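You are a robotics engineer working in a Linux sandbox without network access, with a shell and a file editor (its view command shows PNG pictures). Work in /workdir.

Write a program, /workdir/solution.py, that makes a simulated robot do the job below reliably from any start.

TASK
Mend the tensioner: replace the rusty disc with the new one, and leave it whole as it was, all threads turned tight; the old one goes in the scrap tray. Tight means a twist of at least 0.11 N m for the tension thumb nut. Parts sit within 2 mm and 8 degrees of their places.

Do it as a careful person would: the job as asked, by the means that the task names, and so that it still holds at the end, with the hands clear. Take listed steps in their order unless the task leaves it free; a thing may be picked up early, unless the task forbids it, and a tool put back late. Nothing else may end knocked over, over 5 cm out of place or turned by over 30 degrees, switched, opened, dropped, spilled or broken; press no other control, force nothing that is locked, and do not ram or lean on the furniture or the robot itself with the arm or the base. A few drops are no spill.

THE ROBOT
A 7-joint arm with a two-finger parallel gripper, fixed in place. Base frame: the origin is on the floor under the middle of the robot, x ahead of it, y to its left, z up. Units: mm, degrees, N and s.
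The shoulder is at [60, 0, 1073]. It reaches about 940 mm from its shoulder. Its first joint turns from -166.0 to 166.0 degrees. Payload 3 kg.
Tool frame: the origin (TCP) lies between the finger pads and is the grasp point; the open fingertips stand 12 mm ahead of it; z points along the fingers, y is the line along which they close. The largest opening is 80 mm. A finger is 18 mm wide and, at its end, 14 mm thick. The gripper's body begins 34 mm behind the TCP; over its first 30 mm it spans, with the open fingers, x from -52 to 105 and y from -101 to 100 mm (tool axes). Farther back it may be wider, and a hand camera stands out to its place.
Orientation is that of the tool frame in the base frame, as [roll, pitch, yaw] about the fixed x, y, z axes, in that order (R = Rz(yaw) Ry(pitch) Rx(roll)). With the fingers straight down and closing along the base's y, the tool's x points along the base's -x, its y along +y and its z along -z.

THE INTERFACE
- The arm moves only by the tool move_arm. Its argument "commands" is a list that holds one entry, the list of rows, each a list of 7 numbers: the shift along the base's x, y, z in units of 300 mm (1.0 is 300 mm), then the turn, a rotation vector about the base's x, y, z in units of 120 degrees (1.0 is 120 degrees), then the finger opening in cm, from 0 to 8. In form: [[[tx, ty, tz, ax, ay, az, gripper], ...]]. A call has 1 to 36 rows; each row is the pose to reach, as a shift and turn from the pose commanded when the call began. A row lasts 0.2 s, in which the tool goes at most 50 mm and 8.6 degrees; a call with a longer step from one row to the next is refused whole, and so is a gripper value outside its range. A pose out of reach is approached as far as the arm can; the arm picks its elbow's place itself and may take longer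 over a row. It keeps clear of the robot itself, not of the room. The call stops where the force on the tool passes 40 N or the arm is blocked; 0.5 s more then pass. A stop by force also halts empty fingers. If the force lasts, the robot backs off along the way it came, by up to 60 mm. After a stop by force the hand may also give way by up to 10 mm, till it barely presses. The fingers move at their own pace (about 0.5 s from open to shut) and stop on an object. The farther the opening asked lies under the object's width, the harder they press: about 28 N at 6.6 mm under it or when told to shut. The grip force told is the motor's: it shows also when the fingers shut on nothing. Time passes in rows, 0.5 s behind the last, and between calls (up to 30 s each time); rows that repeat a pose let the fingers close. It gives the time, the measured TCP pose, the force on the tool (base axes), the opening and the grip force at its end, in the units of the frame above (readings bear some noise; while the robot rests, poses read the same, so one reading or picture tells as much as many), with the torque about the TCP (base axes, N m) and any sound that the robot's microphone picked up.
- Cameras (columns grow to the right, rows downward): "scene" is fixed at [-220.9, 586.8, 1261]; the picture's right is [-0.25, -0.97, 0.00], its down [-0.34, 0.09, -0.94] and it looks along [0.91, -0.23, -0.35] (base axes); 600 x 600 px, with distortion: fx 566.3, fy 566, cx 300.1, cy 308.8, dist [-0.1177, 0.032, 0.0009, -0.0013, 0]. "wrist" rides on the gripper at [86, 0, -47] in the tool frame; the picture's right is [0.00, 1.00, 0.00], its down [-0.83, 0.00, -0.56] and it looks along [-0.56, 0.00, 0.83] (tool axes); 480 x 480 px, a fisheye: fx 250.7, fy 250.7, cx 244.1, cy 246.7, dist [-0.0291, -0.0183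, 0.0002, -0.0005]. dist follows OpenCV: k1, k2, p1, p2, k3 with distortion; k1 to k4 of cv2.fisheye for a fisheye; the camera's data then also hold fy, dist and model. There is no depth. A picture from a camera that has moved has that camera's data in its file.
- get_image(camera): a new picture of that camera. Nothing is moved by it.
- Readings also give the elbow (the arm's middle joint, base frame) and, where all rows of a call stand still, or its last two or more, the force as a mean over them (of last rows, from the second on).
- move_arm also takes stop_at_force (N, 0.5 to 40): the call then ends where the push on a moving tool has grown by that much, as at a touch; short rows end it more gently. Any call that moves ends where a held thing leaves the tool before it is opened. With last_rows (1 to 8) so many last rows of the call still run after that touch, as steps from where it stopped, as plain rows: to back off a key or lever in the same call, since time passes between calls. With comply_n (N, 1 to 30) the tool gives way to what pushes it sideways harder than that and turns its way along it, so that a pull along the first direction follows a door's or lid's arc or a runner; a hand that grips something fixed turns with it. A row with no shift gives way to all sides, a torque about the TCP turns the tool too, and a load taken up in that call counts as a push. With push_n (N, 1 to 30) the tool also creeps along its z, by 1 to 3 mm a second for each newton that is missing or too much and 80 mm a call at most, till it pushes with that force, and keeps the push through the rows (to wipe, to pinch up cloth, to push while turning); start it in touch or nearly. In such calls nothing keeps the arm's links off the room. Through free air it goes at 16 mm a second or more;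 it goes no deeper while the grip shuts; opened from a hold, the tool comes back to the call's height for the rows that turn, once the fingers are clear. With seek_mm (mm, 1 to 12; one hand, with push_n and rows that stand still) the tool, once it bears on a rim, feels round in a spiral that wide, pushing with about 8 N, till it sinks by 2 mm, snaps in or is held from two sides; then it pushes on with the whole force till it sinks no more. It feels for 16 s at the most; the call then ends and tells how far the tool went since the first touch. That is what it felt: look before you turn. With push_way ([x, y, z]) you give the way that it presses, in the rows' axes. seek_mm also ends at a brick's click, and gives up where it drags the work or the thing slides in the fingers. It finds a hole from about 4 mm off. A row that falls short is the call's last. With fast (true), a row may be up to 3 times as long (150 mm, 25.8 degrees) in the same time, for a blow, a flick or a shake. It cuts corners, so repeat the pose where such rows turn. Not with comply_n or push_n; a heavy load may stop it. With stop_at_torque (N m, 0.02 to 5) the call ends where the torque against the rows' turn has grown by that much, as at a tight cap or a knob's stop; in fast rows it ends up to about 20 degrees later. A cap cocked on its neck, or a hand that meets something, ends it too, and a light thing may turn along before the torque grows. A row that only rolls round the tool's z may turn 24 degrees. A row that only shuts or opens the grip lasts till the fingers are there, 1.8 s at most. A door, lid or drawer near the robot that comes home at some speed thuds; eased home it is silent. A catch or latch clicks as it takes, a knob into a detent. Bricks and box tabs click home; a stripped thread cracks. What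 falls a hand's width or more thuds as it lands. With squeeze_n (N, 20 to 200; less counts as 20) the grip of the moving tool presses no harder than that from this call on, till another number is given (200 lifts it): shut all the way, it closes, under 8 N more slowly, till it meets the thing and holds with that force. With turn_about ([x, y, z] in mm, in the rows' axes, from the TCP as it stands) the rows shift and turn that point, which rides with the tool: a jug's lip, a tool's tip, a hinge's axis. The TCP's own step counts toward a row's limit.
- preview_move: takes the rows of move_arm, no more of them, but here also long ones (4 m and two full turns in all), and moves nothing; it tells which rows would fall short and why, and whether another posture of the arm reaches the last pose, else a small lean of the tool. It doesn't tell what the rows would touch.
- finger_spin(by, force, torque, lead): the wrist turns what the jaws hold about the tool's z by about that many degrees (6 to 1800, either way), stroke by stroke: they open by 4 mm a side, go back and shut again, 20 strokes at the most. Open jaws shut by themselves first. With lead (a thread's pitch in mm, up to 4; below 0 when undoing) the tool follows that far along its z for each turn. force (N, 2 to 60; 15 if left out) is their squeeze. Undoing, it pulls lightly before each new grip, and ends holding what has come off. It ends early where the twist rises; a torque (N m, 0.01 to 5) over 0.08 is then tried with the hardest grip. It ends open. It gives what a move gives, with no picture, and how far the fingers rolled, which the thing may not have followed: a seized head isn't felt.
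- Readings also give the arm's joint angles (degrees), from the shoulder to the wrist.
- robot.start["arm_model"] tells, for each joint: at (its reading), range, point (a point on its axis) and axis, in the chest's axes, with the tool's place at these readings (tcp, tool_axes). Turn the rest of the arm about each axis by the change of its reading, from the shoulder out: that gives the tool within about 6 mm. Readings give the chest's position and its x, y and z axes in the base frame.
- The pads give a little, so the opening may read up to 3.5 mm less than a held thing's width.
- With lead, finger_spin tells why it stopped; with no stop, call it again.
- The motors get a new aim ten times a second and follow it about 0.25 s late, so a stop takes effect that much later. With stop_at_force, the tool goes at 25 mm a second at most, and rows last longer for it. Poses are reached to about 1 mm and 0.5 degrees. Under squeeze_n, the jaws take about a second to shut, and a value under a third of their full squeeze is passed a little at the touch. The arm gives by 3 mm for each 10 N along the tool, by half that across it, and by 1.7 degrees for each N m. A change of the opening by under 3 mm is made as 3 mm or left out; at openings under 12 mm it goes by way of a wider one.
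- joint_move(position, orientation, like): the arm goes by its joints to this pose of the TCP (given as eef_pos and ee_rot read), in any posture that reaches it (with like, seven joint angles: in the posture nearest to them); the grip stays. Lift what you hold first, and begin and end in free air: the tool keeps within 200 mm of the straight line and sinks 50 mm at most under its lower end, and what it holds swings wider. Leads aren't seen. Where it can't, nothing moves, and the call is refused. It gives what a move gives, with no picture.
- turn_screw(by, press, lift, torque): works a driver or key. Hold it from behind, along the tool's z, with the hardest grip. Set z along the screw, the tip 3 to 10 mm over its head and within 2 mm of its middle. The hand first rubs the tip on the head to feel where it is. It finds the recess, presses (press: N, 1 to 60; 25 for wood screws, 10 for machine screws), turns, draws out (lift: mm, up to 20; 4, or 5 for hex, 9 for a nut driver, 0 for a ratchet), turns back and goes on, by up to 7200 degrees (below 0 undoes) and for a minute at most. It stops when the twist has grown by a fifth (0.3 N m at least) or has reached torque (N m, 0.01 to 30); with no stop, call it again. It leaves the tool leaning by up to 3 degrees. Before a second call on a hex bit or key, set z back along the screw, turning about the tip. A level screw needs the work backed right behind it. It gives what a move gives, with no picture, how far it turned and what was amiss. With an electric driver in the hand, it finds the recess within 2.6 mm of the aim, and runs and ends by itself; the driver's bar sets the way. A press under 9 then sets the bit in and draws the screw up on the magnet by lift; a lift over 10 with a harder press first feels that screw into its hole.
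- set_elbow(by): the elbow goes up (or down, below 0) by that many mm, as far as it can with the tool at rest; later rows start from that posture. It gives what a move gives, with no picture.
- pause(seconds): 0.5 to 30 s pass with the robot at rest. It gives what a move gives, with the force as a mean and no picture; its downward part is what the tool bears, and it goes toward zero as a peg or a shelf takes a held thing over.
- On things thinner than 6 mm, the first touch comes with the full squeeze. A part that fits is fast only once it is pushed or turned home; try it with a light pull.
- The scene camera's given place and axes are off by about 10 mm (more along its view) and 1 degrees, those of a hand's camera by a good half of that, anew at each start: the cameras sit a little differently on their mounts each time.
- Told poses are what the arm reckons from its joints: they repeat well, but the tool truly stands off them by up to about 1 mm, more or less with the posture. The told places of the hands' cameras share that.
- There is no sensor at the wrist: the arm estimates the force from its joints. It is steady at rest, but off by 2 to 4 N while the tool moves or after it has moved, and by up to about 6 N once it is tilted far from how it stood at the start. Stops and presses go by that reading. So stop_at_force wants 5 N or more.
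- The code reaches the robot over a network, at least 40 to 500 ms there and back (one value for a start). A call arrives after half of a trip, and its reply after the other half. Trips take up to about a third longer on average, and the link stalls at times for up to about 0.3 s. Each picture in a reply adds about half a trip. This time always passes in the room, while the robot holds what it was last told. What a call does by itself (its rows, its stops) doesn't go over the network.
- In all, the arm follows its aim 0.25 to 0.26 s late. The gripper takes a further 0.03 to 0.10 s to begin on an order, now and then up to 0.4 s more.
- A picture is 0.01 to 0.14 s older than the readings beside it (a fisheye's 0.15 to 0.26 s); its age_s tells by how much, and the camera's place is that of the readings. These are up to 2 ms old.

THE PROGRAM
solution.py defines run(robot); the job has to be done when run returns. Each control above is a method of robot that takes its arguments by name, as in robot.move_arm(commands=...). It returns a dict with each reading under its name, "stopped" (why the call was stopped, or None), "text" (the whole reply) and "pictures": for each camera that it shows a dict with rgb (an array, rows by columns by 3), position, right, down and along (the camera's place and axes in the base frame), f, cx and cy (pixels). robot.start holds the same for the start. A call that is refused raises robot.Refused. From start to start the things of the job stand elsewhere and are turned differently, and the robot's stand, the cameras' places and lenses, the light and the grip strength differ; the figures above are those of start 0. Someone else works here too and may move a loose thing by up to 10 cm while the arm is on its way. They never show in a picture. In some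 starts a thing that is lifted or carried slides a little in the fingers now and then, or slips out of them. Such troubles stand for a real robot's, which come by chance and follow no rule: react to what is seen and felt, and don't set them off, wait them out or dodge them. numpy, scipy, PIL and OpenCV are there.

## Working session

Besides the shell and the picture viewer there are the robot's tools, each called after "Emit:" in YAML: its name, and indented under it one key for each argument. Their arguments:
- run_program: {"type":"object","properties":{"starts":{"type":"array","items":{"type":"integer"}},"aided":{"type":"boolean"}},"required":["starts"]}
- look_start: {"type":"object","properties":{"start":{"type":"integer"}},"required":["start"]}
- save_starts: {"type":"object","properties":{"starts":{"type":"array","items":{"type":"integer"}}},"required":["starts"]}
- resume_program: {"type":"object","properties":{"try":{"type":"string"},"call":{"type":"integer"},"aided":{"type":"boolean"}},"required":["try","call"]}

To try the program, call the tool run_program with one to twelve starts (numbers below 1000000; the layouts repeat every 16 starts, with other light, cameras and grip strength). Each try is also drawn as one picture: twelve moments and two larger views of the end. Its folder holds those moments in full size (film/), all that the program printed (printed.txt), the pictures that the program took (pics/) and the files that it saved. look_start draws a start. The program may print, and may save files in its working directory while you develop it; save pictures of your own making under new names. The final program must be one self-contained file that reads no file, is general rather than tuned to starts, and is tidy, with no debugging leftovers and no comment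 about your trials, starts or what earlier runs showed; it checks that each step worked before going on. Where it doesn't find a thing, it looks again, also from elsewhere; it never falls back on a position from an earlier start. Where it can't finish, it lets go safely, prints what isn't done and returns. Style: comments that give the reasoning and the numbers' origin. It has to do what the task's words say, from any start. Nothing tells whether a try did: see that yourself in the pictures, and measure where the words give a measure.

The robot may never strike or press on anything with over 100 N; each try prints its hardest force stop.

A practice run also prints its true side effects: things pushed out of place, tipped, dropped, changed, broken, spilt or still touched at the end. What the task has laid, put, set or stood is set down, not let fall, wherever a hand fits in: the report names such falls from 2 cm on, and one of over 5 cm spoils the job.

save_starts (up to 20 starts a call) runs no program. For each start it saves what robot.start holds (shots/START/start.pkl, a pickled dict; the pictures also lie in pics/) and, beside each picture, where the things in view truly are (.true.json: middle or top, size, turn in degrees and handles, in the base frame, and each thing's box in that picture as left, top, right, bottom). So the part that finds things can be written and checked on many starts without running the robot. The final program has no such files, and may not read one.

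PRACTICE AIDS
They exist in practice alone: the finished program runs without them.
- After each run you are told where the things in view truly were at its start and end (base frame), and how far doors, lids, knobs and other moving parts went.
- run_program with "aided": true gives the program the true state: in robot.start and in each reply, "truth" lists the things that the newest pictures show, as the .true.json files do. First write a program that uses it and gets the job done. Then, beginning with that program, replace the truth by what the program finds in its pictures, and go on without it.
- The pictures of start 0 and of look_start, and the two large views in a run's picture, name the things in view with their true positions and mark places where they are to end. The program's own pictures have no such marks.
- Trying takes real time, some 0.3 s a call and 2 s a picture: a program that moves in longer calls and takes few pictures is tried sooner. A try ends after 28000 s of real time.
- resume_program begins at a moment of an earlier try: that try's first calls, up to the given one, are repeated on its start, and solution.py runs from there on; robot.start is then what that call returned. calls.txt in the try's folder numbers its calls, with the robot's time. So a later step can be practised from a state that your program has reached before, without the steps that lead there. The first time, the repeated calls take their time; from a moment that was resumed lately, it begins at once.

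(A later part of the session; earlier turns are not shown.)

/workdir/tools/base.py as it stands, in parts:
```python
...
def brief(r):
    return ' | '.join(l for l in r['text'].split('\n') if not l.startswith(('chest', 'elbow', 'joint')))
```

```bash
cd /workdir && ls runs | tail -5 && ls runs/015_start14 && wc runs/015_start14/log.txt && sed -n 1,175p runs/015_start14/log.txt | cut -c1-190
```

```text
014_start9
015_start10
015_start14
015_start5
015_start7
calls.txt
film
film.png
log.txt
pics
printed.txt
solution.py
  549  5679 37358 runs/015_start14/log.txt
      T new [497. 528. 842.] yaw -45.0 tilt 180
      T disc [612. 470. 889.] yaw -45.0 tilt 0
      T washer [612. 470. 895.] yaw -45.0 tilt 0
      T spring [612. 470. 907.] yaw -45.0 tilt 0
      T nut [612. 470. 923.] yaw -45.0 tilt 0
      T rusty [612. 470. 884.] yaw -45.0 tilt 180
      T block [612. 470. 874.] yaw -45.0 tilt 0
      T board [477. 590. 833.] yaw -45.0 tilt 0
> calibrate
    #1 t=2.0 move_a 3  p=[403.7, 285.7, 1155.4] r=[180.0, 0.0, -180.0] w=80.0 F=[1.2, -1.3, 1.3] Tz=-0.19  
    #2 t=4.2 move_a 8  p=[593.4, 431.9, 1154.7] r=[-179.9, 0.0, -141.0] w=80.0 F=[1.1, -0.6, 0.2] Tz=-0.06  
      T tray [740. 379. 832.] yaw -45.0 tilt 0
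    #4 picture 1
  < fit ([607.4 475.5 819.9 135.4] [0. 0. 0. 0. 0. 0.] 0.88)
  < fit ([591.7 457.9 859.7 225.3] [0. 0. 0. 0. 0. 0.] 0.75)
    #5 t=7.4 move_a 5  p=[606.9, 475.7, 1029.0] r=[-179.9, 0.3, -134.7] w=80.0 F=[0.7, -2.3, 2.1] Tz=-0.15  
    #7 picture 2
  < fit ([607.7 475.4 819.3 135.4] [0. 0. 0. 0. 0. 0.] 0.84)
  < fit ([594.  461.8 845.6 225.4] [0. 0. 0. 0. 0. 0.] 0.72)
    #8 t=14.6 move_a 25  p=[607.2, 475.7, 1030.4] r=[179.8, 0.0, 35.7] w=80.0 F=[1.1, -0.4, 0.5] Tz=-0.17  
    #10 picture 3
  < fit ([614.5 464.8 819.2 135.5] [0. 0. 0. 0. 0. 0.] 0.86)
  < fit ([628.2 478.4 845.8 225.4] [0. 0. 0. 0. 0. 0.] 0.70)
    #11 t=17.6 move_a 4  p=[611.4, 470.3, 959.9] r=[179.8, 0.0, 35.5] w=80.0 F=[0.0, -0.7, 0.3] Tz=-0.25  
    #13 picture 4
  < fit ([614.1 465.1 819.9 135.5] [0. 0. 0. 0. 0. 0.] 0.82)
  < fit ([628.2 477.9 838.4 225.5] [0. 0. 0. 0. 0. 0.] 0.68)
    #14 t=22.3 move_a 13  p=[611.1, 470.5, 960.1] r=[-180.0, 0.0, -49.8] w=80.0 F=[-1.0, -0.7, 1.9] Tz=-0.19  
    #16 picture 5
  < fit ([606.3 467.2 820.2 135.4] [0. 0. 0. 0. 0. 0.] 0.78)
  < fit ([591.3 482.4 799.6 225.3] [0. 0. 0. 0. 0. 0.] 0.73)
    #17 t=29.5 move_a 25  p=[611.7, 470.3, 960.9] r=[180.0, 0.2, 140.4] w=80.0 F=[1.1, -1.0, -0.3] Tz=-0.19  
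    #19 picture 6
  < fit ([615.3 474.8 820.3 135.4] [0. 0. 0. 0. 0. 0.] 0.85)
  < fit ([631.5 461.3 799.9 225.5] [0. 0. 0. 0. 0. 0.] 0.81)
    #20 t=34.4 move_a 13  p=[561.8, 519.9, 1019.7] r=[-179.7, -0.1, -134.7] w=80.0 F=[0.4, -0.8, 0.6] Tz=0.02  
    #22 picture 7
  < fit ([611.1 475.8 815.7 135.5] [0. 0. 0. 0. 0. 0.] 0.77)
  < fit ([591.3 467.1 842.3 225.4] [0. 0. 0. 0. 0. 0.] 0.69)
    #23 t=37.3 move_a 4  p=[612.0, 470.8, 960.2] r=[-179.9, -0.1, -134.6] w=80.0 F=[1.7, -0.7, 1.5] Tz=-0.16  
    #25 picture 8
  < fit ([607.7 474.9 820.1 135.2] [0. 0. 0. 0. 0. 0.] 0.78)
  < fit ([594.8 460.9 838.5 225.3] [0. 0. 0. 0. 0. 0.] 0.68)
  < fit ([611.5 470.4 820.  135.1] [-4.9 -1.7 -0.8  0.3  0.3 -0.2] 0.74)
> touch_nut
    #26 t=40.9 move_a 3 {'squeeze_n': 60} p=[611.9, 470.9, 960.3] r=[-179.9, -0.1, -134.6] w=0.0 F=[1.7, -0.8, 1.3] Tz=-0.16  
    #27 t=41.9 move_a 2  p=[611.7, 470.5, 954.8] r=[-179.9, -0.1, -134.6] w=0.0 F=[-0.5, -0.5, -0.6] Tz=-0.16  
    #28 t=44.6 move_a 16 {'stop_at_force': 7.0} p=[611.6, 470.8, 943.1] r=[-179.9, -0.1, -134.6] w=0.0 F=[-0.4, -1.3, 1.2] Tz=-0.15  stopped in row 10: the force on the tool changed by as mu
      T inhand nut [  0.4  -0.8 -20.1   0. ]
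    #29 t=45.6 move_a 2  p=[611.1, 470.7, 959.7] r=[179.9, 0.3, -134.6] w=0.0 F=[0.6, -0.3, 1.9] Tz=-0.28  
      T nut [612. 470. 923.] yaw -45.0 tilt 0
    #30 t=47.0 move_a 3 {'squeeze_n': 60} p=[611.0, 470.8, 959.8] r=[179.9, 0.3, -134.6] w=39.0 F=[0.5, -0.6, 1.8] Tz=-0.26  
  < touch_nut 931.10
  < fit ([611.2 470.4 820.1 134.9] [-4.8 -0.6 -0.2  0.1  0.4 -0.4] 0.82)
  < calibrate True
> survey
    #31 t=49.8 move_a 7  p=[611.3, 470.2, 1154.6] r=[179.9, 0.3, -134.6] w=39.0 F=[0.6, -2.0, 1.1] Tz=-0.2  
    #32 t=51.0 move_a 3  p=[568.8, 427.7, 1155.2] r=[179.9, 0.0, -134.6] w=39.0 F=[1.4, -0.7, 1.7] Tz=-0.01  
    #34 picture 9
  < fit ([612.2 469.9 820.1 134.7] [0. 0. 0. 0. 0. 0.] 0.88)
  < refit [612.2 469.9 820.1 134.7]
  < fit ([740.7 377.3 820.1 135.9] [0. 0. 0. 0. 0. 0.] 0.88)
  < fit ([742.1 393.7 820.1 224.9] [0. 0. 0. 0. 0. 0.] 0.51)
  < refit [740.7 377.3 820.1 135.9]
    #35 t=55.6 move_a 10  p=[611.6, 469.1, 959.6] r=[179.8, 0.0, -134.6] w=39.0 F=[0.3, 1.1, 0.9] Tz=-0.13  
  < survey .
> locate new disc
    #36 t=57.6 move_a 7  p=[611.8, 469.2, 1155.0] r=[179.9, 0.0, -134.6] w=39.0 F=[1.1, -1.1, 1.1] Tz=-0.23  
    #37 t=58.9 move_a 3  p=[570.0, 426.5, 1155.1] r=[179.9, 0.0, -134.6] w=39.0 F=[-1.0, -0.1, 1.0] Tz=-0.19  
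    #39 picture 10
  < fit ([647.4 508.9 828.1  44.7] [0. 0. 0. 0. 0. 0.] 0.88)
    #40 t=63.3 move_a 10  p=[612.1, 469.7, 960.0] r=[179.8, 0.0, -134.6] w=39.0 F=[1.8, -2.7, 1.0] Tz=-0.16  
> inspect new disc [647.4 508.9 828.1]
  < roomiest_yaw (270.41 -8.94)
    #41 t=65.4 move_a 7  p=[612.6, 469.9, 960.3] r=[180.0, -0.1, -89.4] w=39.0 F=[1.0, -0.5, 0.6] Tz=-0.23  
    #42 t=66.7 move_a 3  p=[647.1, 508.7, 960.3] r=[180.0, -0.1, -89.5] w=39.0 F=[0.1, -1.5, 0.4] Tz=-0.09  
    #44 picture 11
  < fit ([653.3 512.2 828.1   0. ] [0. 0. 0. 0. 0. 0.] 0.12)
    #45 t=69.3 move_a 3  p=[612.0, 469.6, 960.4] r=[180.0, -0.1, -89.6] w=39.0 F=[0.6, -1.5, 1.6] Tz=-0.19  
    #46 t=71.3 move_a 7  p=[612.2, 470.3, 960.0] r=[179.9, 0.0, -134.9] w=39.0 F=[-0.2, -1.4, 0.3] Tz=-0.29  
    #47 t=72.3 move_a 2  p=[612.2, 470.2, 959.9] r=[179.8, 0.0, -134.6] w=39.0 F=[-0.3, -1.4, 0.4] Tz=-0.29  
  < fit ([496.9 533.3 828.1  44.7] [0. 0. 0. 0. 0. 0.] 0.94)
    #48 t=75.8 move_a 14  p=[612.1, 469.3, 959.5] r=[179.8, 0.0, -134.6] w=39.0 F=[-0.3, -1.4, 1.1] Tz=-0.07  
> inspect new disc [496.9 533.3 828.1]
  < roomiest_yaw (240.41 16.00)
    #49 t=77.0 move_a 3  p=[612.6, 470.0, 960.3] r=[-179.7, 0.1, -119.5] w=39.0 F=[0.6, -0.1, 1.0] Tz=-0.12  
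    #50 t=78.6 move_a 5  p=[496.4, 533.5, 960.2] r=[-180.0, 0.1, -119.6] w=39.0 F=[-0.1, -1.5, 0.1] Tz=-0.19  
    #52 picture 12
  < fit ([498.3 534.2 828.1   0. ] [0. 0. 0. 0. 0. 0.] 0.50)
    #53 t=81.2 move_a 3  p=[498.3, 533.8, 893.5] r=[-180.0, 0.1, -119.6] w=39.0 F=[0.2, -1.2, -0.2] Tz=-0.12  
    #55 picture 13
  < fit ([496.6 528.9 840.5   0. ] [0. 0. 0. 0. 0. 0.] 1.00)
  < fit ([496.8 529.2 840.1   0. ] [0. 0. 0. 0. 0. 0.] 1.00)
  < inspect [496.8 529.2 840.1]
  < locate [496.8 529.2 840.1]
> bring thumb nut .
> take_off thumb nut None
> hover_over_post
    #56 t=85.1 move_a 8  p=[611.5, 469.9, 959.9] r=[179.9, 0.1, -119.6] w=39.0 F=[0.6, 0.6, 0.3] Tz=-0.12  
    #57 t=86.3 move_a 3  p=[612.3, 469.7, 959.9] r=[180.0, 0.1, -134.7] w=39.0 F=[-0.9, -0.5, 0.9] Tz=-0.16  
    #58 t=87.3 move_a 2  p=[612.2, 469.8, 959.9] r=[-180.0, 0.1, -134.5] w=39.0 F=[-0.8, -0.6, 1.0] Tz=-0.16  
    #60 picture 14
  < fit ([611.5 470.6 820.1 134.7] [0. 0. 0. 0. 0. 0.] 0.78)
  < refit [611.5 470.6 820.1 134.7]
    #61 t=89.9 move_a 3 {'squeeze_n': 60} p=[612.2, 469.8, 959.9] r=[-180.0, 0.1, -134.5] w=39.0 F=[-1.1, -0.5, 0.8] Tz=-0.16  
    #62 t=92.1 move_a 8 {'stop_at_force': 7.0} p=[612.0, 470.7, 929.6] r=[-180.0, 0.1, -134.5] w=39.0 F=[1.8, 1.1, 2.9] Tz=-0.01  
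    #63 t=93.5 move_a 3 {'squeeze_n': 60} p=[611.6, 471.0, 929.7] r=[-180.0, 0.1, -134.5] w=24.3 F=[2.0, 0.9, 1.7] Tz=-0.08  
      T inhand nut [ 0.4 -1.  -6.7  0. ]
  < close_on True
> unscrew
    #64 t=144.3 finger  {'by': -720, 'lead': np.float64(-1.0), 'force': 20} p=[611.0, 470.4, 933.0] r=[180.0, -1.1, 45.9] w=38.4 F=[-0.1, -0.8, 0.8] Tz=-0.17 -720.0 
      T nut [611. 470. 925.] yaw -44.0 tilt 0
    #65 t=145.4 move_a 2  p=[611.3, 470.8, 931.9] r=[179.9, 0.1, 45.9] w=38.4 F=[-0.7, -0.3, 0.9] Tz=-0.1  
    #66 t=204.1 finger  {'by': -720, 'lead': np.float64(-1.0), 'force': 20} p=[611.4, 470.8, 934.2] r=[179.9, -0.7, 45.9] w=38.4 F=[-1.0, -0.1, -0.6] Tz=-0.09 -720.0 
      T nut [611. 470. 927.] yaw -44.0 tilt 0
    #67 t=205.1 move_a 2  p=[611.3, 470.7, 933.1] r=[-179.9, 0.0, 45.9] w=38.4 F=[0.3, -0.8, 0.6] Tz=-0.11  
    #68 t=263.8 finger  {'by': -720, 'lead': np.float64(-1.0), 'force': 20} p=[610.9, 470.2, 935.7] r=[179.8, -0.6, 45.9] w=38.4 F=[1.2, -0.7, 0.4] Tz=-0.19 -720.0 
      T nut [611. 470. 929.] yaw -44.0 tilt 0
    #69 t=264.9 move_a 2  p=[611.3, 470.6, 935.6] r=[180.0, 0.1, 45.9] w=38.4 F=[0.6, -0.1, -0.9] Tz=-0.27  
    #70 t=282.0 finger  {'by': -720, 'lead': np.float64(-1.0), 'force': 20} p=[611.7, 470.7, 940.8] r=[179.9, 0.2, 65.7] w=24.6 F=[-0.9, -1.2, -0.7] Tz=-0.23 -200.0 it has come off its threa
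      T inhand nut [ 0.3 -0.7 -6.8  0. ]
    #71 t=283.2 move_a 3 {'squeeze_n': 60} p=[611.7, 470.7, 940.8] r=[179.9, 0.2, 65.7] w=24.3 F=[-0.9, -1.1, -0.5] Tz=-0.23  
    #72 t=284.4 move_a 3  p=[611.3, 470.5, 960.0] r=[179.9, 0.2, 65.7] w=24.3 F=[1.3, -1.2, -0.5] Tz=-0.22  
  < take_off True
> set_aside thumb nut
  < free_spot [504.6 442.1 820.1]
    #73 t=288.1 move_a 15  p=[611.4, 470.8, 960.9] r=[-179.9, -0.1, -37.3] w=24.3 F=[0.9, -0.9, 1.2] Tz=-0.02  
    #74 t=291.5 move_a 14  p=[611.1, 470.7, 960.6] r=[180.0, 0.0, -134.3] w=24.3 F=[0.4, 1.4, 1.5] Tz=0.0  
    #75 t=293.7 move_a 8  p=[504.5, 442.2, 909.9] r=[-180.0, -0.1, -134.7] w=24.3 F=[0.3, -1.8, 0.9] Tz=-0.17  
    #77 picture 15
> set_down thumb nut [504.6 442.1 820.1]
    #78 t=296.3 move_a 3  p=[505.2, 442.1, 867.3] r=[-180.0, 0.0, -134.7] w=24.3 F=[1.1, -0.3, 0.9] Tz=-0.25  
    #79 t=297.7 move_a 4 {'stop_at_force': 7.0} p=[504.7, 442.0, 847.0] r=[-180.0, -0.1, -134.7] w=24.3 F=[-1.3, -0.9, 3.3] Tz=-0.17  
    #80 t=299.7 move_a 7 {'stop_at_force': 7.0} p=[504.6, 442.1, 835.4] r=[-180.0, -0.1, -134.7] w=24.3 F=[0.6, -1.2, 1.3] Tz=-0.07  
    #81 t=301.1 move_a 3 {'squeeze_n': 60} p=[504.6, 442.1, 835.4] r=[-180.0, -0.1, -134.7] w=30.4 F=[0.3, -1.2, 1.6] Tz=-0.08  
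      T nut [505. 442. 827.] yaw -45.0 tilt 0
    #82 t=302.9 move_a 6  p=[504.4, 442.1, 885.0] r=[-180.0, -0.1, -134.7] w=30.4 F=[0.7, -0.6, -1.1] Tz=-0.18  
  < set_down True
> locate thumb nut
> inspect thumb nut [504.6 442.1 820.1]
  < roomiest_yaw (225.41 22.00)
    #83 t=304.8 move_a 6  p=[504.2, 441.8, 960.1] r=[-180.0, -0.1, -134.7] w=30.4 F=[0.2, -1.1, 0.0] Tz=-0.21  
    #85 picture 16
  < fit ([505.  442.2 820.1   0. ] [0. 0. 0. 0. 0. 0.] 1.00)
    #86 t=307.6 move_a 4  p=[505.1, 442.2, 884.6] r=[-180.0, -0.1, -134.7] w=30.4 F=[-0.2, -0.3, 1.6] Tz=-0.11  
    #88 picture 17
  < fit ([504.9 442.  820.1   0. ] [0. 0. 0. 0. 0. 0.] 1.00)
  < fit ([504.8 441.9 820.1   0. ] [0. 0. 0. 0. 0. 0.] 1.00)
  < inspect [504.8 441.9 820.1]
  < locate [504.8 441.9 820.1]
  < set_aside True
> bring spring .
> take_off spring None
> hover_over_post
    #89 t=311.4 move_a 9  p=[612.3, 470.7, 960.6] r=[-180.0, -0.1, -134.7] w=30.4 F=[-0.7, -2.0, 0.2] Tz=-0.15  
    #91 picture 18
  < fit ([611.3 470.5 820.1 134.9] [0. 0. 0. 0. 0. 0.] 0.78)
  < refit [611.3 470.5 820.1 134.9]
    #92 t=314.0 move_a 3 {'squeeze_n': 60} p=[612.1, 470.7, 960.8] r=[-180.0, -0.1, -134.7] w=33.3 F=[-0.8, -1.7, 0.2] Tz=-0.14  
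    #93 t=317.2 move_a 13 {'stop_at_force': 7.0} p=[611.2, 471.0, 910.5] r=[-180.0, -0.1, -134.7] w=33.3 F=[-0.3, -0.4, 2.0] Tz=-0.02  
    #94 t=319.1 move_a 3 {'squeeze_n': 60} p=[611.2, 470.9, 910.6] r=[-180.0, -0.1, -134.7] w=18.6 F=[-0.3, -0.3, 2.0] Tz=0.0  
      T inhand disc [  0.8  -0.9 -21.6   0. ]
      T inhand washer [  0.8  -0.9 -15.6   0. ]
      T inhand spring [ 0.8 -0.9 -3.6  0. ]
  < close_on True
    #95 t=321.0 move_a 6  p=[611.0, 470.6, 960.6] r=[-180.0, -0.1, -134.7] w=18.6 F=[0.6, -0.5, 2.2] Tz=-0.19  
      T disc [612. 470. 889.] yaw -45.0 tilt 0
      T washer [612. 470. 895.] yaw -45.0 tilt 0
  < take_off True
> set_aside spring
  < free_spot [448.1 465.  820.1]
    #96 t=323.5 move_a 9  p=[448.1, 464.6, 910.0] r=[-180.0, -0.1, -134.7] w=18.6 F=[-1.6, -0.7, 1.0] Tz=-0.27  
    #98 picture 19
> set_down spring [448.1 465.  820.1]
    #99 t=326.0 move_a 3  p=[447.8, 465.4, 860.3] r=[-180.0, 0.0, -134.7] w=18.6 F=[-0.6, -1.0, 0.1] Tz=-0.16  
```

View /workdir/runs/015_start14/film.png

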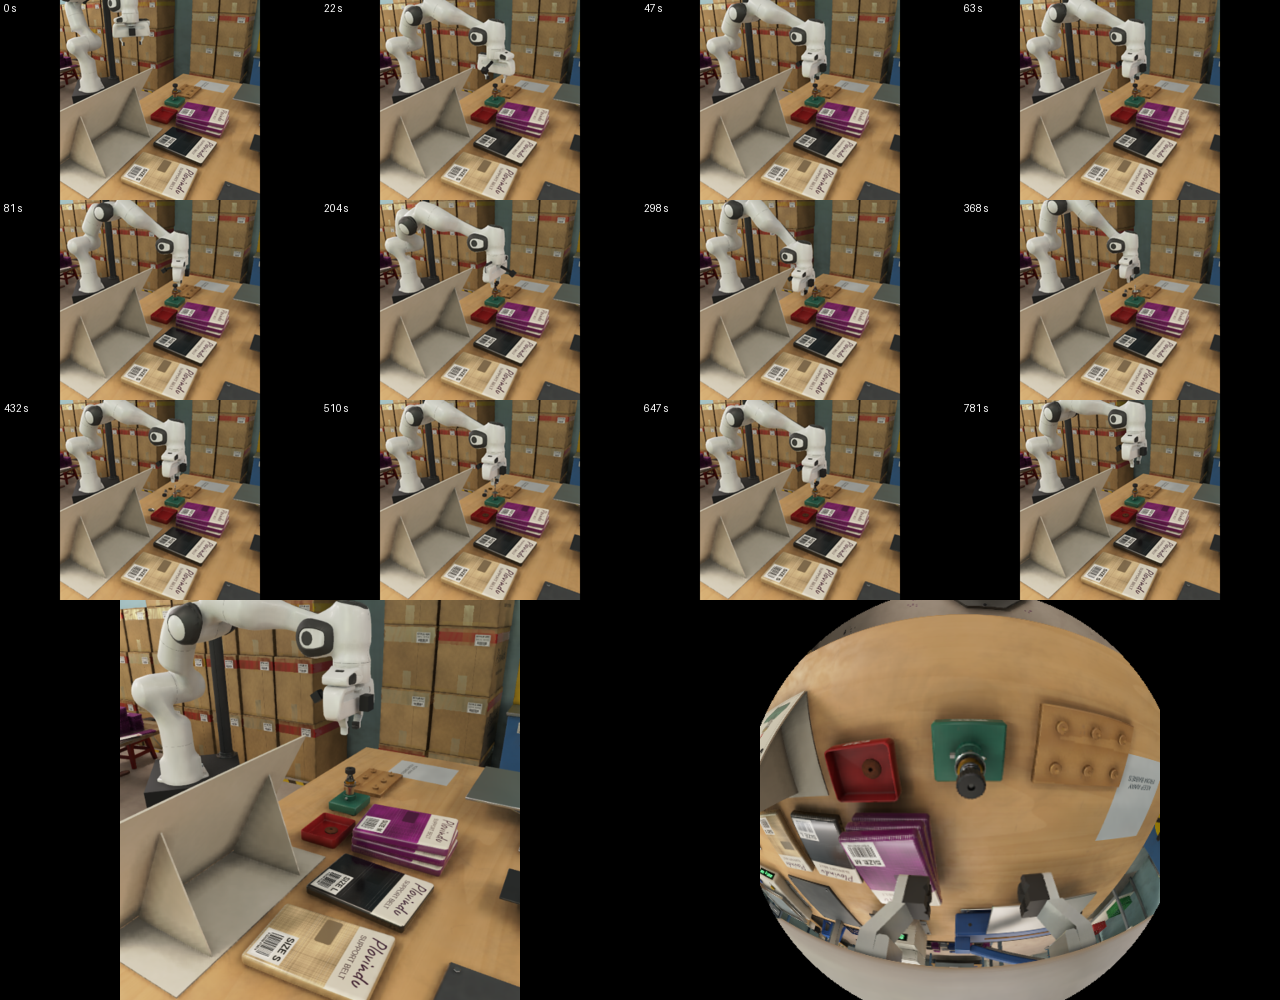

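```bash
cd /workdir && cat > tools/brief.sh <<'EOF'
#!/bin/sh
# brief.sh log [from-line] : contacts, grips, truth and decisions only
tail -n +${2:-1} $1 | grep -v "picture\|< fit\|< refit\|> hover\|> locate\|< locate\|roomiest\|> bring\|< take_off\|< set_\|< close_on True\|< pick_up True\|< thread_on True" | grep -v "move_a [0-9]*  p=.*Tz=[-0-9.]*  $" | sed -e "s/{'stop_at_force': 7.0}/G/; s/{'squeeze_n': 60}/J/; s/ move_a / /; s/ r=\[[^]]*\]//; s/: the force on the tool changed.*//; s/np.float64//; s/^ *//" | cut -c1-170
EOF
chmod +x tools/brief.sh; tools/brief.sh runs/015_start14/log.txt 176 | grep -v "^> inspect\|^> take_off\|^> set_"
```

```text
#100 t=327.4 4 G p=[448.2, 464.7, 841.4] w=18.6 F=[0.5, -0.8, 1.0] Tz=-0.16  
#101 t=329.7 7 G p=[448.5, 465.0, 832.8] w=18.6 F=[-0.8, -1.0, 2.2] Tz=-0.22  stopped in row 7
#102 t=331.1 3 J p=[448.5, 465.0, 832.8] w=24.6 F=[-0.8, -1.0, 1.8] Tz=-0.24  
T spring [449. 465. 829.] yaw -45.0 tilt 0
< inspect [448.1 464.8 820.1]
#113 t=344.4 3 J p=[611.4, 470.4, 960.3] w=37.4 F=[0.6, -0.9, 0.7] Tz=-0.13  
#114 t=347.8 14 G p=[610.9, 470.4, 904.7] w=37.4 F=[0.1, -0.1, 0.6] Tz=-0.07  
#115 t=349.8 3 J p=[610.9, 470.4, 904.8] w=22.4 F=[0.5, 0.0, 0.6] Tz=-0.06  
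T inhand disc [  1.1  -0.4 -15.8   0. ]
T inhand washer [ 1.1 -0.4 -9.8  0. ]
T inhand rusty [  1.1  -0.4 -20.8 180. ]
T disc [612. 470. 889.] yaw -45.0 tilt 0
T rusty [612. 470. 884.] yaw -45.0 tilt 180
< free_spot [408.7 504.8 820.1]
#121 t=358.4 4 G p=[409.5, 505.3, 841.5] w=22.4 F=[1.2, -0.8, 0.1] Tz=-0.15  
#122 t=360.5 7 G p=[409.3, 505.0, 833.0] w=22.4 F=[0.5, -1.4, 1.3] Tz=-0.16  stopped in row 7
#123 t=361.9 3 J p=[409.3, 505.0, 833.0] w=28.2 F=[0.8, -1.3, 0.6] Tz=-0.16  
T washer [410. 505. 823.] yaw -45.0 tilt 0
< inspect [409.5 505.5 820.1]
#134 t=375.6 3 J p=[610.5, 470.4, 960.0] w=44.2 F=[1.0, 0.6, 0.4] Tz=-0.15  
#135 t=379.4 16 G p=[611.8, 470.6, 899.9] w=44.2 F=[-0.5, -0.8, 1.0] Tz=-0.09  
#136 t=381.3 3 J p=[611.7, 470.7, 899.9] w=29.4 F=[-0.7, -1.6, 0.6] Tz=-0.08  
T inhand disc [  0.3  -0.7 -10.9   0. ]
T inhand rusty [  0.3  -0.7 -15.9 180. ]
T rusty [612. 470. 884.] yaw -45.0 tilt 180
< free_spot [656.8 333.9 820.1]
T leaflet [918. 131. 953.] yaw -44.0 tilt 0
#142 t=390.0 4 G p=[656.5, 333.8, 841.9] w=29.4 F=[-1.0, 0.6, 0.2] Tz=-0.12  
#143 t=392.2 7 G p=[656.7, 333.6, 832.6] w=29.4 F=[-0.7, -0.9, 2.2] Tz=-0.13  stopped in row 7
#144 t=393.6 3 J p=[656.7, 333.6, 832.5] w=35.5 F=[-0.5, -0.9, 1.6] Tz=-0.13  
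T disc [657. 333. 822.] yaw -45.0 tilt 0
< inspect [656.3 333.7 820.1]
> survey
< survey .
< tray_spot ([730.1 387.5 824.1] 225.41)
#167 t=423.1 3 J p=[611.9, 470.3, 959.7] w=44.5 F=[0.3, 0.1, 0.5] Tz=-0.17  
#169 t=428.2 17 G p=[611.7, 471.0, 893.8] w=44.5 F=[1.3, -0.4, 1.8] Tz=-0.09  
#170 t=430.1 3 J p=[611.8, 471.0, 893.9] w=29.4 F=[1.3, -0.4, 1.9] Tz=-0.1  
T inhand rusty [  0.2  -1.   -8.9 180. ]
T inhand block [ -0.8  -1.  -19.9   0. ]
T block [611. 470. 874.] yaw -45.0 tilt 0
> lay_in_tray rusty disc
< tray_spot ([730.1 387.5 824.1] 225.41)
#176 t=439.1 4 G p=[730.0, 387.4, 845.4] w=29.4 F=[-0.6, 0.4, -0.1] Tz=-0.07  
T inhand tray [ 10.   -8.4 -13.4   0. ]
#177 t=441.2 7 G p=[730.1, 388.4, 836.2] w=29.4 F=[-1.9, -1.2, 5.2] Tz=-0.11  
T inhand tray [ 9.9 -9.4 -4.2  0. ]
#178 t=443.0 3 J p=[730.0, 388.4, 836.3] w=35.5 F=[-0.7, -2.2, 1.0] Tz=-0.09  
< inspect [729.4 387.5 824.1]
< lay_in_tray True
> pick_up new disc
#187 t=453.1 3 J p=[729.8, 387.8, 888.6] w=44.5 F=[1.0, 0.1, 0.7] Tz=0.01  
< inspect [497.3 528.7 840.1]
#197 t=466.3 7 G p=[497.8, 528.7, 848.7] w=44.5 F=[-0.4, -1.6, 0.6] Tz=-0.04  
#198 t=467.7 3 J p=[497.8, 528.6, 848.7] w=30.1 F=[-0.4, -1.6, 0.5] Tz=-0.04  
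> thread_on new disc
#206 t=483.9 32 G p=[611.7, 471.5, 893.3] w=30.1 F=[0.0, 0.3, 0.1] Tz=-0.14  stopped in row 32
#207 t=485.3 3 J p=[611.7, 471.6, 893.3] w=42.2 F=[0.0, 0.3, -0.2] Tz=-0.15  
> pick_up good disc
#210 t=489.4 3 J p=[611.3, 470.7, 960.1] w=45.1 F=[-0.9, -0.5, -0.1] Tz=-0.19  
< inspect [656.5 333.5 820.1]
#219 t=499.7 6 G p=[656.7, 333.5, 832.8] w=45.1 F=[-1.2, -0.5, 1.7] Tz=-0.09  
#220 t=501.1 3 J p=[656.8, 333.3, 832.8] w=31.0 F=[0.8, 0.1, 1.1] Tz=-0.1  
> thread_on good disc
#228 t=516.4 29 G p=[610.6, 470.7, 899.6] w=31.0 F=[0.2, 0.2, 3.8] Tz=0.01  
#229 t=517.8 3 J p=[610.6, 470.9, 898.8] w=42.9 F=[0.9, 0.5, 1.3] Tz=-0.01  
> pick_up washer
#232 t=521.9 3 J p=[610.9, 470.7, 959.7] w=36.8 F=[-0.1, -0.6, 1.1] Tz=-0.15  
< inspect [409.3 505.3 820.1]
#240 t=531.0 6 G p=[409.2, 505.2, 832.7] w=36.8 F=[0.7, -0.5, 2.7] Tz=-0.01  
#241 t=532.4 3 J p=[409.1, 505.2, 832.6] w=22.4 F=[0.5, -0.5, 3.2] Tz=-0.01  
> thread_on washer
#247 t=545.0 26 G p=[611.7, 470.7, 904.9] w=22.4 F=[0.6, -0.8, 3.3] Tz=-0.04  
#248 t=546.4 3 J p=[611.7, 470.7, 903.4] w=34.2 F=[-0.7, -0.4, -0.7] Tz=-0.01  
> pick_up spring
#251 t=550.3 3 J p=[611.0, 470.4, 960.0] w=34.2 F=[0.3, -0.7, 0.9] Tz=-0.09  
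< inspect [448.2 465.  820.1]
#259 t=559.2 6 G p=[448.5, 465.4, 832.8] w=34.2 F=[-0.1, -0.1, 1.7] Tz=-0.04  
#260 t=560.6 3 J p=[448.5, 465.4, 832.7] w=18.6 F=[-0.1, 0.0, 1.7] Tz=-0.04  
> thread_on spring
#266 t=572.5 23 G p=[610.9, 470.8, 910.5] w=18.6 F=[0.2, -1.9, 4.7] Tz=-0.06  
#267 t=573.7 3 J p=[611.2, 470.8, 909.2] w=30.4 F=[1.5, -0.6, 1.6] Tz=-0.08  
> pick_up thumb nut
#270 t=577.7 3 J p=[611.1, 470.7, 959.8] w=39.4 F=[0.0, -0.5, 0.1] Tz=-0.2  
< inspect [504.9 442.  820.1]
#278 t=586.4 6 G p=[505.2, 442.0, 833.0] w=39.4 F=[1.0, -0.2, 2.1] Tz=-0.17  
#279 t=588.0 3 J p=[504.9, 442.2, 833.2] w=24.3 F=[1.3, 1.1, 0.0] Tz=-0.15  
> thread_on thumb nut
#285 t=596.8 8 G p=[611.2, 470.7, 934.9] w=24.3 F=[1.1, -0.4, 0.7] Tz=-0.05  stopped in row 8
#286 t=598.3 3 J p=[611.2, 470.7, 934.9] w=36.2 F=[1.6, -0.5, 0.5] Tz=-0.05  
> tighten
#288 t=647.3 finger  {'by': 720, 'lead': (1.0), 'force': 20, 'torque': 0.2} p=[611.2, 470.6, 933.5] w=38.4 F=[0.4, 0.8, 2.0] Tz=-0.06 720.0 
#290 t=697.5 finger  {'by': 720, 'lead': (1.0), 'force': 20, 'torque': 0.2} p=[611.1, 470.6, 931.2] w=38.4 F=[-0.5, 0.0, 0.7] Tz=-0.19 720.0 
#292 t=747.9 finger  {'by': 720, 'lead': (1.0), 'force': 20, 'torque': 0.2} p=[611.3, 470.6, 929.3] w=38.4 F=[0.7, -1.0, 2.0] Tz=-0.02 720.0 
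#294 t=760.9 finger  {'by': 720, 'lead': (1.0), 'force': 20, 'torque': 0.2} p=[611.5, 470.8, 929.4] w=38.4 F=[-2.0, -1.4, 1.6] Tz=-0.05 2.0 the twist at the wrist rose to
> twist_borne
#296 t=763.3 3 J p=[611.5, 470.7, 929.4] w=24.3 F=[-2.7, -1.8, 2.1] Tz=0.03  
#298 t=765.5 3 J p=[611.5, 470.7, 929.4] w=36.2 F=[1.2, -1.1, 0.4] Tz=-0.12  
< twist_borne 0.20
< tighten True
> touch_nut
#304 t=771.6 3 J p=[611.5, 470.5, 959.5] w=0.0 F=[0.2, -0.7, 2.3] Tz=0.02  
#306 t=775.9 17 G p=[611.2, 469.9, 943.1] w=0.0 F=[0.4, -0.1, 0.9] Tz=-0.01  stopped in row 13
#308 t=778.3 3 J p=[611.4, 469.7, 960.2] w=39.0 F=[1.6, -1.9, 0.0] Tz=-0.13  
< touch_nut 931.10
> withdraw
#309 t=779.7 3 J p=[611.5, 469.7, 960.2] w=45.1 F=[1.2, -1.9, 0.1] Tz=-0.13  
cpu 13.781764821
```

```bash
cd /workdir && grep -n "roomiest\|^> inspect\|< inspect\|T new\|inhand new\|tray_spot\|T tray\|twist\|touch_nut\|finger \|seek\|TEXT\|free_spot\|T block\|inhand spring\|T spring" runs/015_start10/log.txt | cut -c1-150 | sed 's/  */ /g'
```

```text
1: T new [462. 493. 842.] yaw -45.0 tilt 180
4: T spring [576. 435. 907.] yaw -45.0 tilt 0
10: T block [576. 435. 874.] yaw -45.0 tilt 0
11: T tray [494. 363. 832.] yaw -132.0 tilt 0
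46:> touch_nut
54: < touch_nut 930.80
92:> touch_nut
100: < touch_nut 930.80
120:> inspect new disc [613.2 470.8 827.8]
121: < roomiest_yaw (150.74 -8.25)
131:> inspect new disc [461.1 497. 827.8]
132: < roomiest_yaw (240.74 15.23)
141: < inspect [461.5 492.1 839.8]
158: #94 t=192.3 finger {'by': -720, 'lead': np.float64(-1.0), 'force': 20} p=[574.6, 435.1, 930.3] r=[-179.9, 0.2, 46.4] w=38.6 F=[0.3, -1.2, -0.
161: #96 t=253.7 finger {'by': -720, 'lead': np.float64(-1.0), 'force': 20} p=[574.7, 435.0, 932.2] r=[-179.9, 0.5, 47.3] w=38.6 F=[0.3, 0.0, 0.3]
164: #98 t=314.9 finger {'by': -720, 'lead': np.float64(-1.0), 'force': 20} p=[574.2, 434.4, 933.8] r=[-179.8, 0.3, 48.8] w=38.6 F=[-0.2, -0.6, 0.
167: #100 t=332.4 finger {'by': -720, 'lead': np.float64(-1.0), 'force': 20} p=[573.8, 435.0, 941.0] r=[-179.9, 0.1, 79.0] w=24.5 F=[-0.3, -0.3, 0
173: < free_spot [587.6 546.5 819.8]
188:> inspect thumb nut [587.6 546.5 819.8]
189: < roomiest_yaw (225.74 26.00)
197: < inspect [587.6 545.3 819.8]
212: T inhand spring [ 1. 0.1 -3.8 2. ]
219: < free_spot [559.5 597.5 819.8]
226: T inhand spring [ 1.8 -1.2 -3.3 0. ]
228: T spring [562. 597. 829.] yaw -44.0 tilt 0
232:> inspect spring [559.5 597.5 819.8]
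233: < roomiest_yaw (225.74 46.00)
241: < inspect [560.4 596.9 819.8]
263: < free_spot [406. 422.9 819.8]
275:> inspect washer [406. 422.9 819.8]
276: < roomiest_yaw (225.74 50.00)
284: < inspect [406.8 423.1 819.8]
304: < free_spot [366.5 462.7 819.8]
316:> inspect good disc [366.5 462.7 819.8]
317: < roomiest_yaw (225.74 64.50)
325: < inspect [367.1 462.4 819.8]
343: < tray_spot ([501.7 378.5 823.8] 195.74)
360: T block [576. 435. 874.] yaw -44.0 tilt 0
363: < tray_spot ([501.7 378.5 823.8] 195.74)
376: T tray [493. 365. 832.] yaw -132.0 tilt 0
380:> inspect rusty disc [501.7 378.5 823.8]
381: < roomiest_yaw (195.74 18.44)
389: < inspect [501.8 378.1 823.8]
397:> inspect new disc [461.5 492.1 839.8]
398: < roomiest_yaw (195.74 26.00)
406: < inspect [462. 491.1 839.8]
411: T inhand new [ -0.1 0.6 -6.4 180. ]
425: T inhand new [ 1.1 0. -6.5 176. ]
435:> inspect good disc [367.1 462.4 819.8]
436: < roomiest_yaw (225.74 64.50)
450:> inspect good disc [297. 501.2 827.8]
451: < roomiest_yaw (225.74 86.00)
459: < inspect [297.3 501.1 819.8]
475: T new [576. 434. 884.] yaw -9.0 tilt 180
476: T inhand new [ 1. 0.4 -9.1 0. ]
477: T block [576. 434. 874.] yaw -44.0 tilt 0
478: #262 t=565.4 move_a 3 {'push_n': 5, 'seek_mm': 4} p=[574.5, 433.6, 899.0] r=[-179.9, -0.1, -134.4] w=29.6 F=[0.1, -0.4, 0.6] Tz=0.18 stopped 
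479: TEXT the tool went since the first touch: [-0.5, 0.0, -23.1]
480: T inhand new [ 1.5 0.4 -14. 180. ]
481: T inhand new [ 1.5 0.4 -9. 0. ]
483: T new [576. 434. 884.] yaw -9.0 tilt 180
484: T new [576. 434. 889.] yaw -45.0 tilt 0
486: T new [576. 434. 884.] yaw -9.0 tilt 180
487: T new [576. 434. 889.] yaw -45.0 tilt 0
492: T new [576. 434. 884.] yaw -9.0 tilt 180
493: T new [576. 434. 889.] yaw -45.0 tilt 0
495: T new [576. 434. 884.] yaw -9.0 tilt 180
496: T new [576. 434. 889.] yaw -45.0 tilt 0
498:> inspect washer [406.8 423.1 819.8]
499: < roomiest_yaw (225.74 34.18)
501: T new [576. 434. 884.] yaw -9.0 tilt 180
502: T new [576. 434. 889.] yaw -45.0 tilt 0
503: T new [576. 434. 884.] yaw -9.0 tilt 180
504: T new [576. 434. 889.] yaw -45.0 tilt 0
506: T new [576. 434. 884.] yaw -9.0 tilt 180
507: T new [576. 434. 889.] yaw -45.0 tilt 0
510: T new [576. 434. 884.] yaw -9.0 tilt 180
511: T new [576. 434. 889.] yaw -45.0 tilt 0
512: T new [576. 434. 884.] yaw -9.0 tilt 180
513: T new [576. 434. 889.] yaw -45.0 tilt 0
515: T new [576. 434. 884.] yaw -9.0 tilt 180
516: T new [576. 434. 889.] yaw -45.0 tilt 0
519: < inspect [406.8 423. 819.8]
522: T new [576. 434. 884.] yaw -9.0 tilt 180
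523: T new [576. 434. 889.] yaw -45.0 tilt 0
525: T new [576. 434. 884.] yaw -9.0 tilt 180
526: T new [576. 434. 889.] yaw -45.0 tilt 0
528: T new [576. 434. 884.] yaw -9.0 tilt 180
529: T new [576. 434. 889.] yaw -45.0 tilt 0
533: T new [576. 434. 884.] yaw -9.0 tilt 180
534: T new [576. 434. 889.] yaw -45.0 tilt 0
539: T new [576. 434. 884.] yaw -9.0 tilt 180
540: T new [576. 434. 889.] yaw -45.0 tilt 0
541: T new [576. 434. 884.] yaw -9.0 tilt 180
542: T new [576. 434. 889.] yaw -45.0 tilt 0
544: T new [576. 434. 884.] yaw -9.0 tilt 180
545: T new [576. 434. 889.] yaw -45.0 tilt 0
549: T new [576. 434. 884.] yaw -9.0 tilt 180
550: T new [576. 434. 889.] yaw -45.0 tilt 0
552: T inhand new [ 1.5 0.5 -20.2 180. ]
553: T inhand new [ 1.5 0.5 -15.2 0. ]
555: T new [576. 434. 884.] yaw -9.0 tilt 180
556: T new [576. 434. 889.] yaw -45.0 tilt 0
559: T new [576. 434. 884.] yaw -9.0 tilt 180
560: T new [576. 434. 889.] yaw -45.0 tilt 0
565: T new [576. 434. 884.] yaw -9.0 tilt 180
566: T new [576. 434. 889.] yaw -45.0 tilt 0
568: T new [576. 434. 884.] yaw -9.0 tilt 180
569: T new [576. 434. 889.] yaw -45.0 tilt 0
571:> inspect spring [560.4 596.9 819.8]
572: < roomiest_yaw (225.74 46.00)
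574: T new [576. 434. 884.] yaw -9.0 tilt 180
575: T new [576. 434. 889.] yaw -45.0 tilt 0
576: T new [576. 434. 884.] yaw -9.0 tilt 180
577: T new [576. 434. 889.] yaw -45.0 tilt 0
579: T new [576. 434. 884.] yaw -9.0 tilt 180
580: T new [576. 434. 889.] yaw -45.0 tilt 0
583: T new [576. 434. 884.] yaw -9.0 tilt 180
584: T new [576. 434. 889.] yaw -45.0 tilt 0
585: T new [576. 434. 884.] yaw -9.0 tilt 180
586: T new [576. 434. 889.] yaw -45.0 tilt 0
588: T new [576. 434. 884.] yaw -9.0 tilt 180
589: T new [576. 434. 889.] yaw -45.0 tilt 0
592: < inspect [560.2 597. 819.8]
595: T new [576. 434. 884.] yaw -9.0 tilt 180
596: T new [576. 434. 889.] yaw -45.0 tilt 0
598: T new [576. 434. 884.] yaw -9.0 tilt 180
599: T new [576. 434. 889.] yaw -45.0 tilt 0
601: T new [576. 434. 884.] yaw -9.0 tilt 180
602: T new [576. 434. 889.] yaw -45.0 tilt 0
603: T inhand spring [ 2.4 -0.2 -3.2 1. ]
606: T new [576. 434. 884.] yaw -9.0 tilt 180
607: T new [576. 434. 889.] yaw -45.0 tilt 0
612: T new [576. 434. 884.] yaw -9.0 tilt 180
613: T new [576. 434. 889.] yaw -45.0 tilt 0
614: T new [576. 434. 884.] yaw -9.0 tilt 180
615: T new [576. 434. 889.] yaw -45.0 tilt 0
617: T new [576. 434. 884.] yaw -9.0 tilt 180
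618: T new [576. 434. 889.] yaw -45.0 tilt 0
622: T new [576. 434. 884.] yaw -9.0 tilt 180
623: T new [576. 434. 889.] yaw -45.0 tilt 0
625: T new [576. 434. 884.] yaw -9.0 tilt 180
626: T inhand new [ 1.2 0.9 -20.4 0. ]
629: T new [576. 434. 884.] yaw -9.0 tilt 180
630: T new [576. 434. 889.] yaw -45.0 tilt 0
632: T spring [576. 434. 907.] yaw -44.0 tilt 0
634: T new [576. 434. 884.] yaw -9.0 tilt 180
635: T new [576. 434. 889.] yaw -45.0 tilt 0
640: T new [576. 434. 884.] yaw -9.0 tilt 180
641: T new [576. 434. 889.] yaw -45.0 tilt 0
643: T new [576. 434. 884.] yaw -9.0 tilt 180
644: T new [576. 434. 889.] yaw -45.0 tilt 0
646:> inspect thumb nut [587.6 545.3 819.8]
647: < roomiest_yaw (225.74 24.08)
649: T new [576. 434. 884.] yaw -9.0 tilt 180
650: T new [576. 434. 889.] yaw -45.0 tilt 0
651: T new [576. 434. 884.] yaw -9.0 tilt 180
652: T new [576. 434. 889.] yaw -45.0 tilt 0
654: T new [576. 434. 884.] yaw -9.0 tilt 180
655: T new [576. 434. 889.] yaw -45.0 tilt 0
658: T new [576. 434. 884.] yaw -9.0 tilt 180
659: T new [576. 434. 889.] yaw -45.0 tilt 0
660: T new [576. 434. 884.] yaw -9.0 tilt 180
661: T new [576. 434. 889.] yaw -45.0 tilt 0
663: T new [576. 434. 884.] yaw -9.0 tilt 180
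664: T new [576. 434. 889.] yaw -45.0 tilt 0
667: < inspect [587.5 545.5 819.8]
670: T new [576. 434. 884.] yaw -9.0 tilt 180
671: T new [576. 434. 889.] yaw -45.0 tilt 0
673: T new [576. 434. 884.] yaw -9.0 tilt 180
674: T new [576. 434. 889.] yaw -45.0 tilt 0
676: T new [576. 434. 884.] yaw -9.0 tilt 180
677: T new [576. 434. 889.] yaw -45.0 tilt 0
681: T new [576. 434. 884.] yaw -9.0 tilt 180
682: T new [576. 434. 889.] yaw -45.0 tilt 0
687: T new [576. 434. 884.] yaw -9.0 tilt 180
688: T new [576. 434. 889.] yaw -45.0 tilt 0
689: T new [576. 434. 884.] yaw -9.0 tilt 180
690: T new [576. 434. 889.] yaw -45.0 tilt 0
692: T new [576. 434. 884.] yaw -9.0 tilt 180
693: T new [576. 434. 889.] yaw -45.0 tilt 0
697: T new [576. 434. 884.] yaw -9.0 tilt 180
698: T new [576. 434. 889.] yaw -45.0 tilt 0
700: T new [576. 434. 884.] yaw -9.0 tilt 180
701: T new [576. 434. 889.] yaw -45.0 tilt 0
703: T new [576. 434. 884.] yaw -9.0 tilt 180
704: T new [576. 434. 889.] yaw -45.0 tilt 0
708: T new [576. 434. 884.] yaw -9.0 tilt 180
709: T new [576. 434. 889.] yaw -45.0 tilt 0
711: #322 t=694.7 finger {'by': 720, 'lead': np.float64(1.0), 'force': 20, 'torque': 0.2} p=[575.3, 434.0, 939.6] r=[179.8, 0.0, -134.7] w=38.4 F=
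712: T new [576. 434. 884.] yaw -9.0 tilt 180
713: T new [576. 434. 889.] yaw -45.0 tilt 0
716: T new [576. 434. 884.] yaw -9.0 tilt 180
717: T new [576. 434. 889.] yaw -45.0 tilt 0
718: #324 t=744.6 finger {'by': 720, 'lead': np.float64(1.0), 'force': 20, 'torque': 0.2} p=[574.9, 433.9, 937.8] r=[179.1, -0.3, -135.1] w=38.4 F
719: T new [576. 434. 884.] yaw -9.0 tilt 180
720: T new [576. 434. 889.] yaw -45.0 tilt 0
723: T new [576. 434. 884.] yaw -9.0 tilt 180
724: T new [576. 434. 889.] yaw -45.0 tilt 0
725: #326 t=793.8 finger {'by': 720, 'lead': np.float64(1.0), 'force': 20, 'torque': 0.2} p=[575.3, 434.1, 935.3] r=[179.2, 0.1, -135.4] w=38.4 F=
726: T new [576. 434. 884.] yaw -9.0 tilt 180
727: T new [576. 434. 889.] yaw -45.0 tilt 0
730: T new [576. 434. 884.] yaw -9.0 tilt 180
731: T new [576. 434. 889.] yaw -45.0 tilt 0
732: #328 t=806.4 finger {'by': 720, 'lead': np.float64(1.0), 'force': 20, 'torque': 0.2} p=[574.7, 433.9, 928.5] r=[-179.9, -0.1, -147.3] w=38.6 
733: T new [576. 434. 884.] yaw -9.0 tilt 180
734: T new [576. 434. 889.] yaw -45.0 tilt 0
736: T new [576. 434. 884.] yaw -9.0 tilt 180
737: T new [576. 434. 889.] yaw -45.0 tilt 0
738:> twist_borne
740: T new [576. 434. 884.] yaw -9.0 tilt 180
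741: T new [576. 434. 889.] yaw -45.0 tilt 0
744: T new [576. 434. 884.] yaw -9.0 tilt 180
745: T new [576. 434. 889.] yaw -45.0 tilt 0
747: T new [576. 434. 884.] yaw -9.0 tilt 180
748: T new [576. 434. 889.] yaw -45.0 tilt 0
750: < twist_borne 0.16
751:> twist_borne
753: T new [576. 434. 884.] yaw -9.0 tilt 180
754: T new [576. 434. 889.] yaw -45.0 tilt 0
757: T new [576. 434. 884.] yaw -9.0 tilt 180
758: T new [576. 434. 889.] yaw -45.0 tilt 0
760: T new [576. 434. 884.] yaw -9.0 tilt 180
761: T new [576. 434. 889.] yaw -45.0 tilt 0
763: < twist_borne -0.03
764:> twist_borne
766: T new [576. 434. 884.] yaw -9.0 tilt 180
767: T new [576. 434. 889.] yaw -45.0 tilt 0
770: T new [576. 434. 884.] yaw -9.0 tilt 180
771: T new [576. 434. 889.] yaw -45.0 tilt 0
773: T new [576. 434. 884.] yaw -9.0 tilt 180
774: T new [576. 434. 889.] yaw -45.0 tilt 0
776: < twist_borne 0.33
779: T new [576. 434. 884.] yaw -9.0 tilt 180
780: T new [576. 434. 889.] yaw -45.0 tilt 0
783: T new [576. 434. 884.] yaw -9.0 tilt 180
784: T new [576. 434. 889.] yaw -45.0 tilt 0
786: T new [576. 434. 884.] yaw -9.0 tilt 180
787: T new [576. 434. 889.] yaw -45.0 tilt 0
788: T new [576. 434. 884.] yaw -9.0 tilt 180
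789: T new [576. 434. 889.] yaw -45.0 tilt 0
791: T new [576. 434. 884.] yaw -9.0 tilt 180
792: T new [576. 434. 889.] yaw -45.0 tilt 0
795:> touch_nut
797: T new [576. 434. 884.] yaw -9.0 tilt 180
798: T new [576. 434. 889.] yaw -45.0 tilt 0
800: T new [576. 434. 884.] yaw -9.0 tilt 180
801: T new [576. 434. 889.] yaw -45.0 tilt 0
803: T new [576. 434. 884.] yaw -9.0 tilt 180
804: T new [576. 434. 889.] yaw -45.0 tilt 0
807: T new [576. 434. 884.] yaw -9.0 tilt 180
808: T new [576. 434. 889.] yaw -45.0 tilt 0
811: T new [576. 434. 884.] yaw -9.0 tilt 180
812: T new [576. 434. 889.] yaw -45.0 tilt 0
813: < touch_nut 930.80
816: T new [576. 434. 884.] yaw -9.0 tilt 180
817: T new [576. 434. 889.] yaw -45.0 tilt 0
819: T new [576. 434. 884.] yaw -9.0 tilt 180
820: T new [576. 434. 889.] yaw -45.0 tilt 0
```

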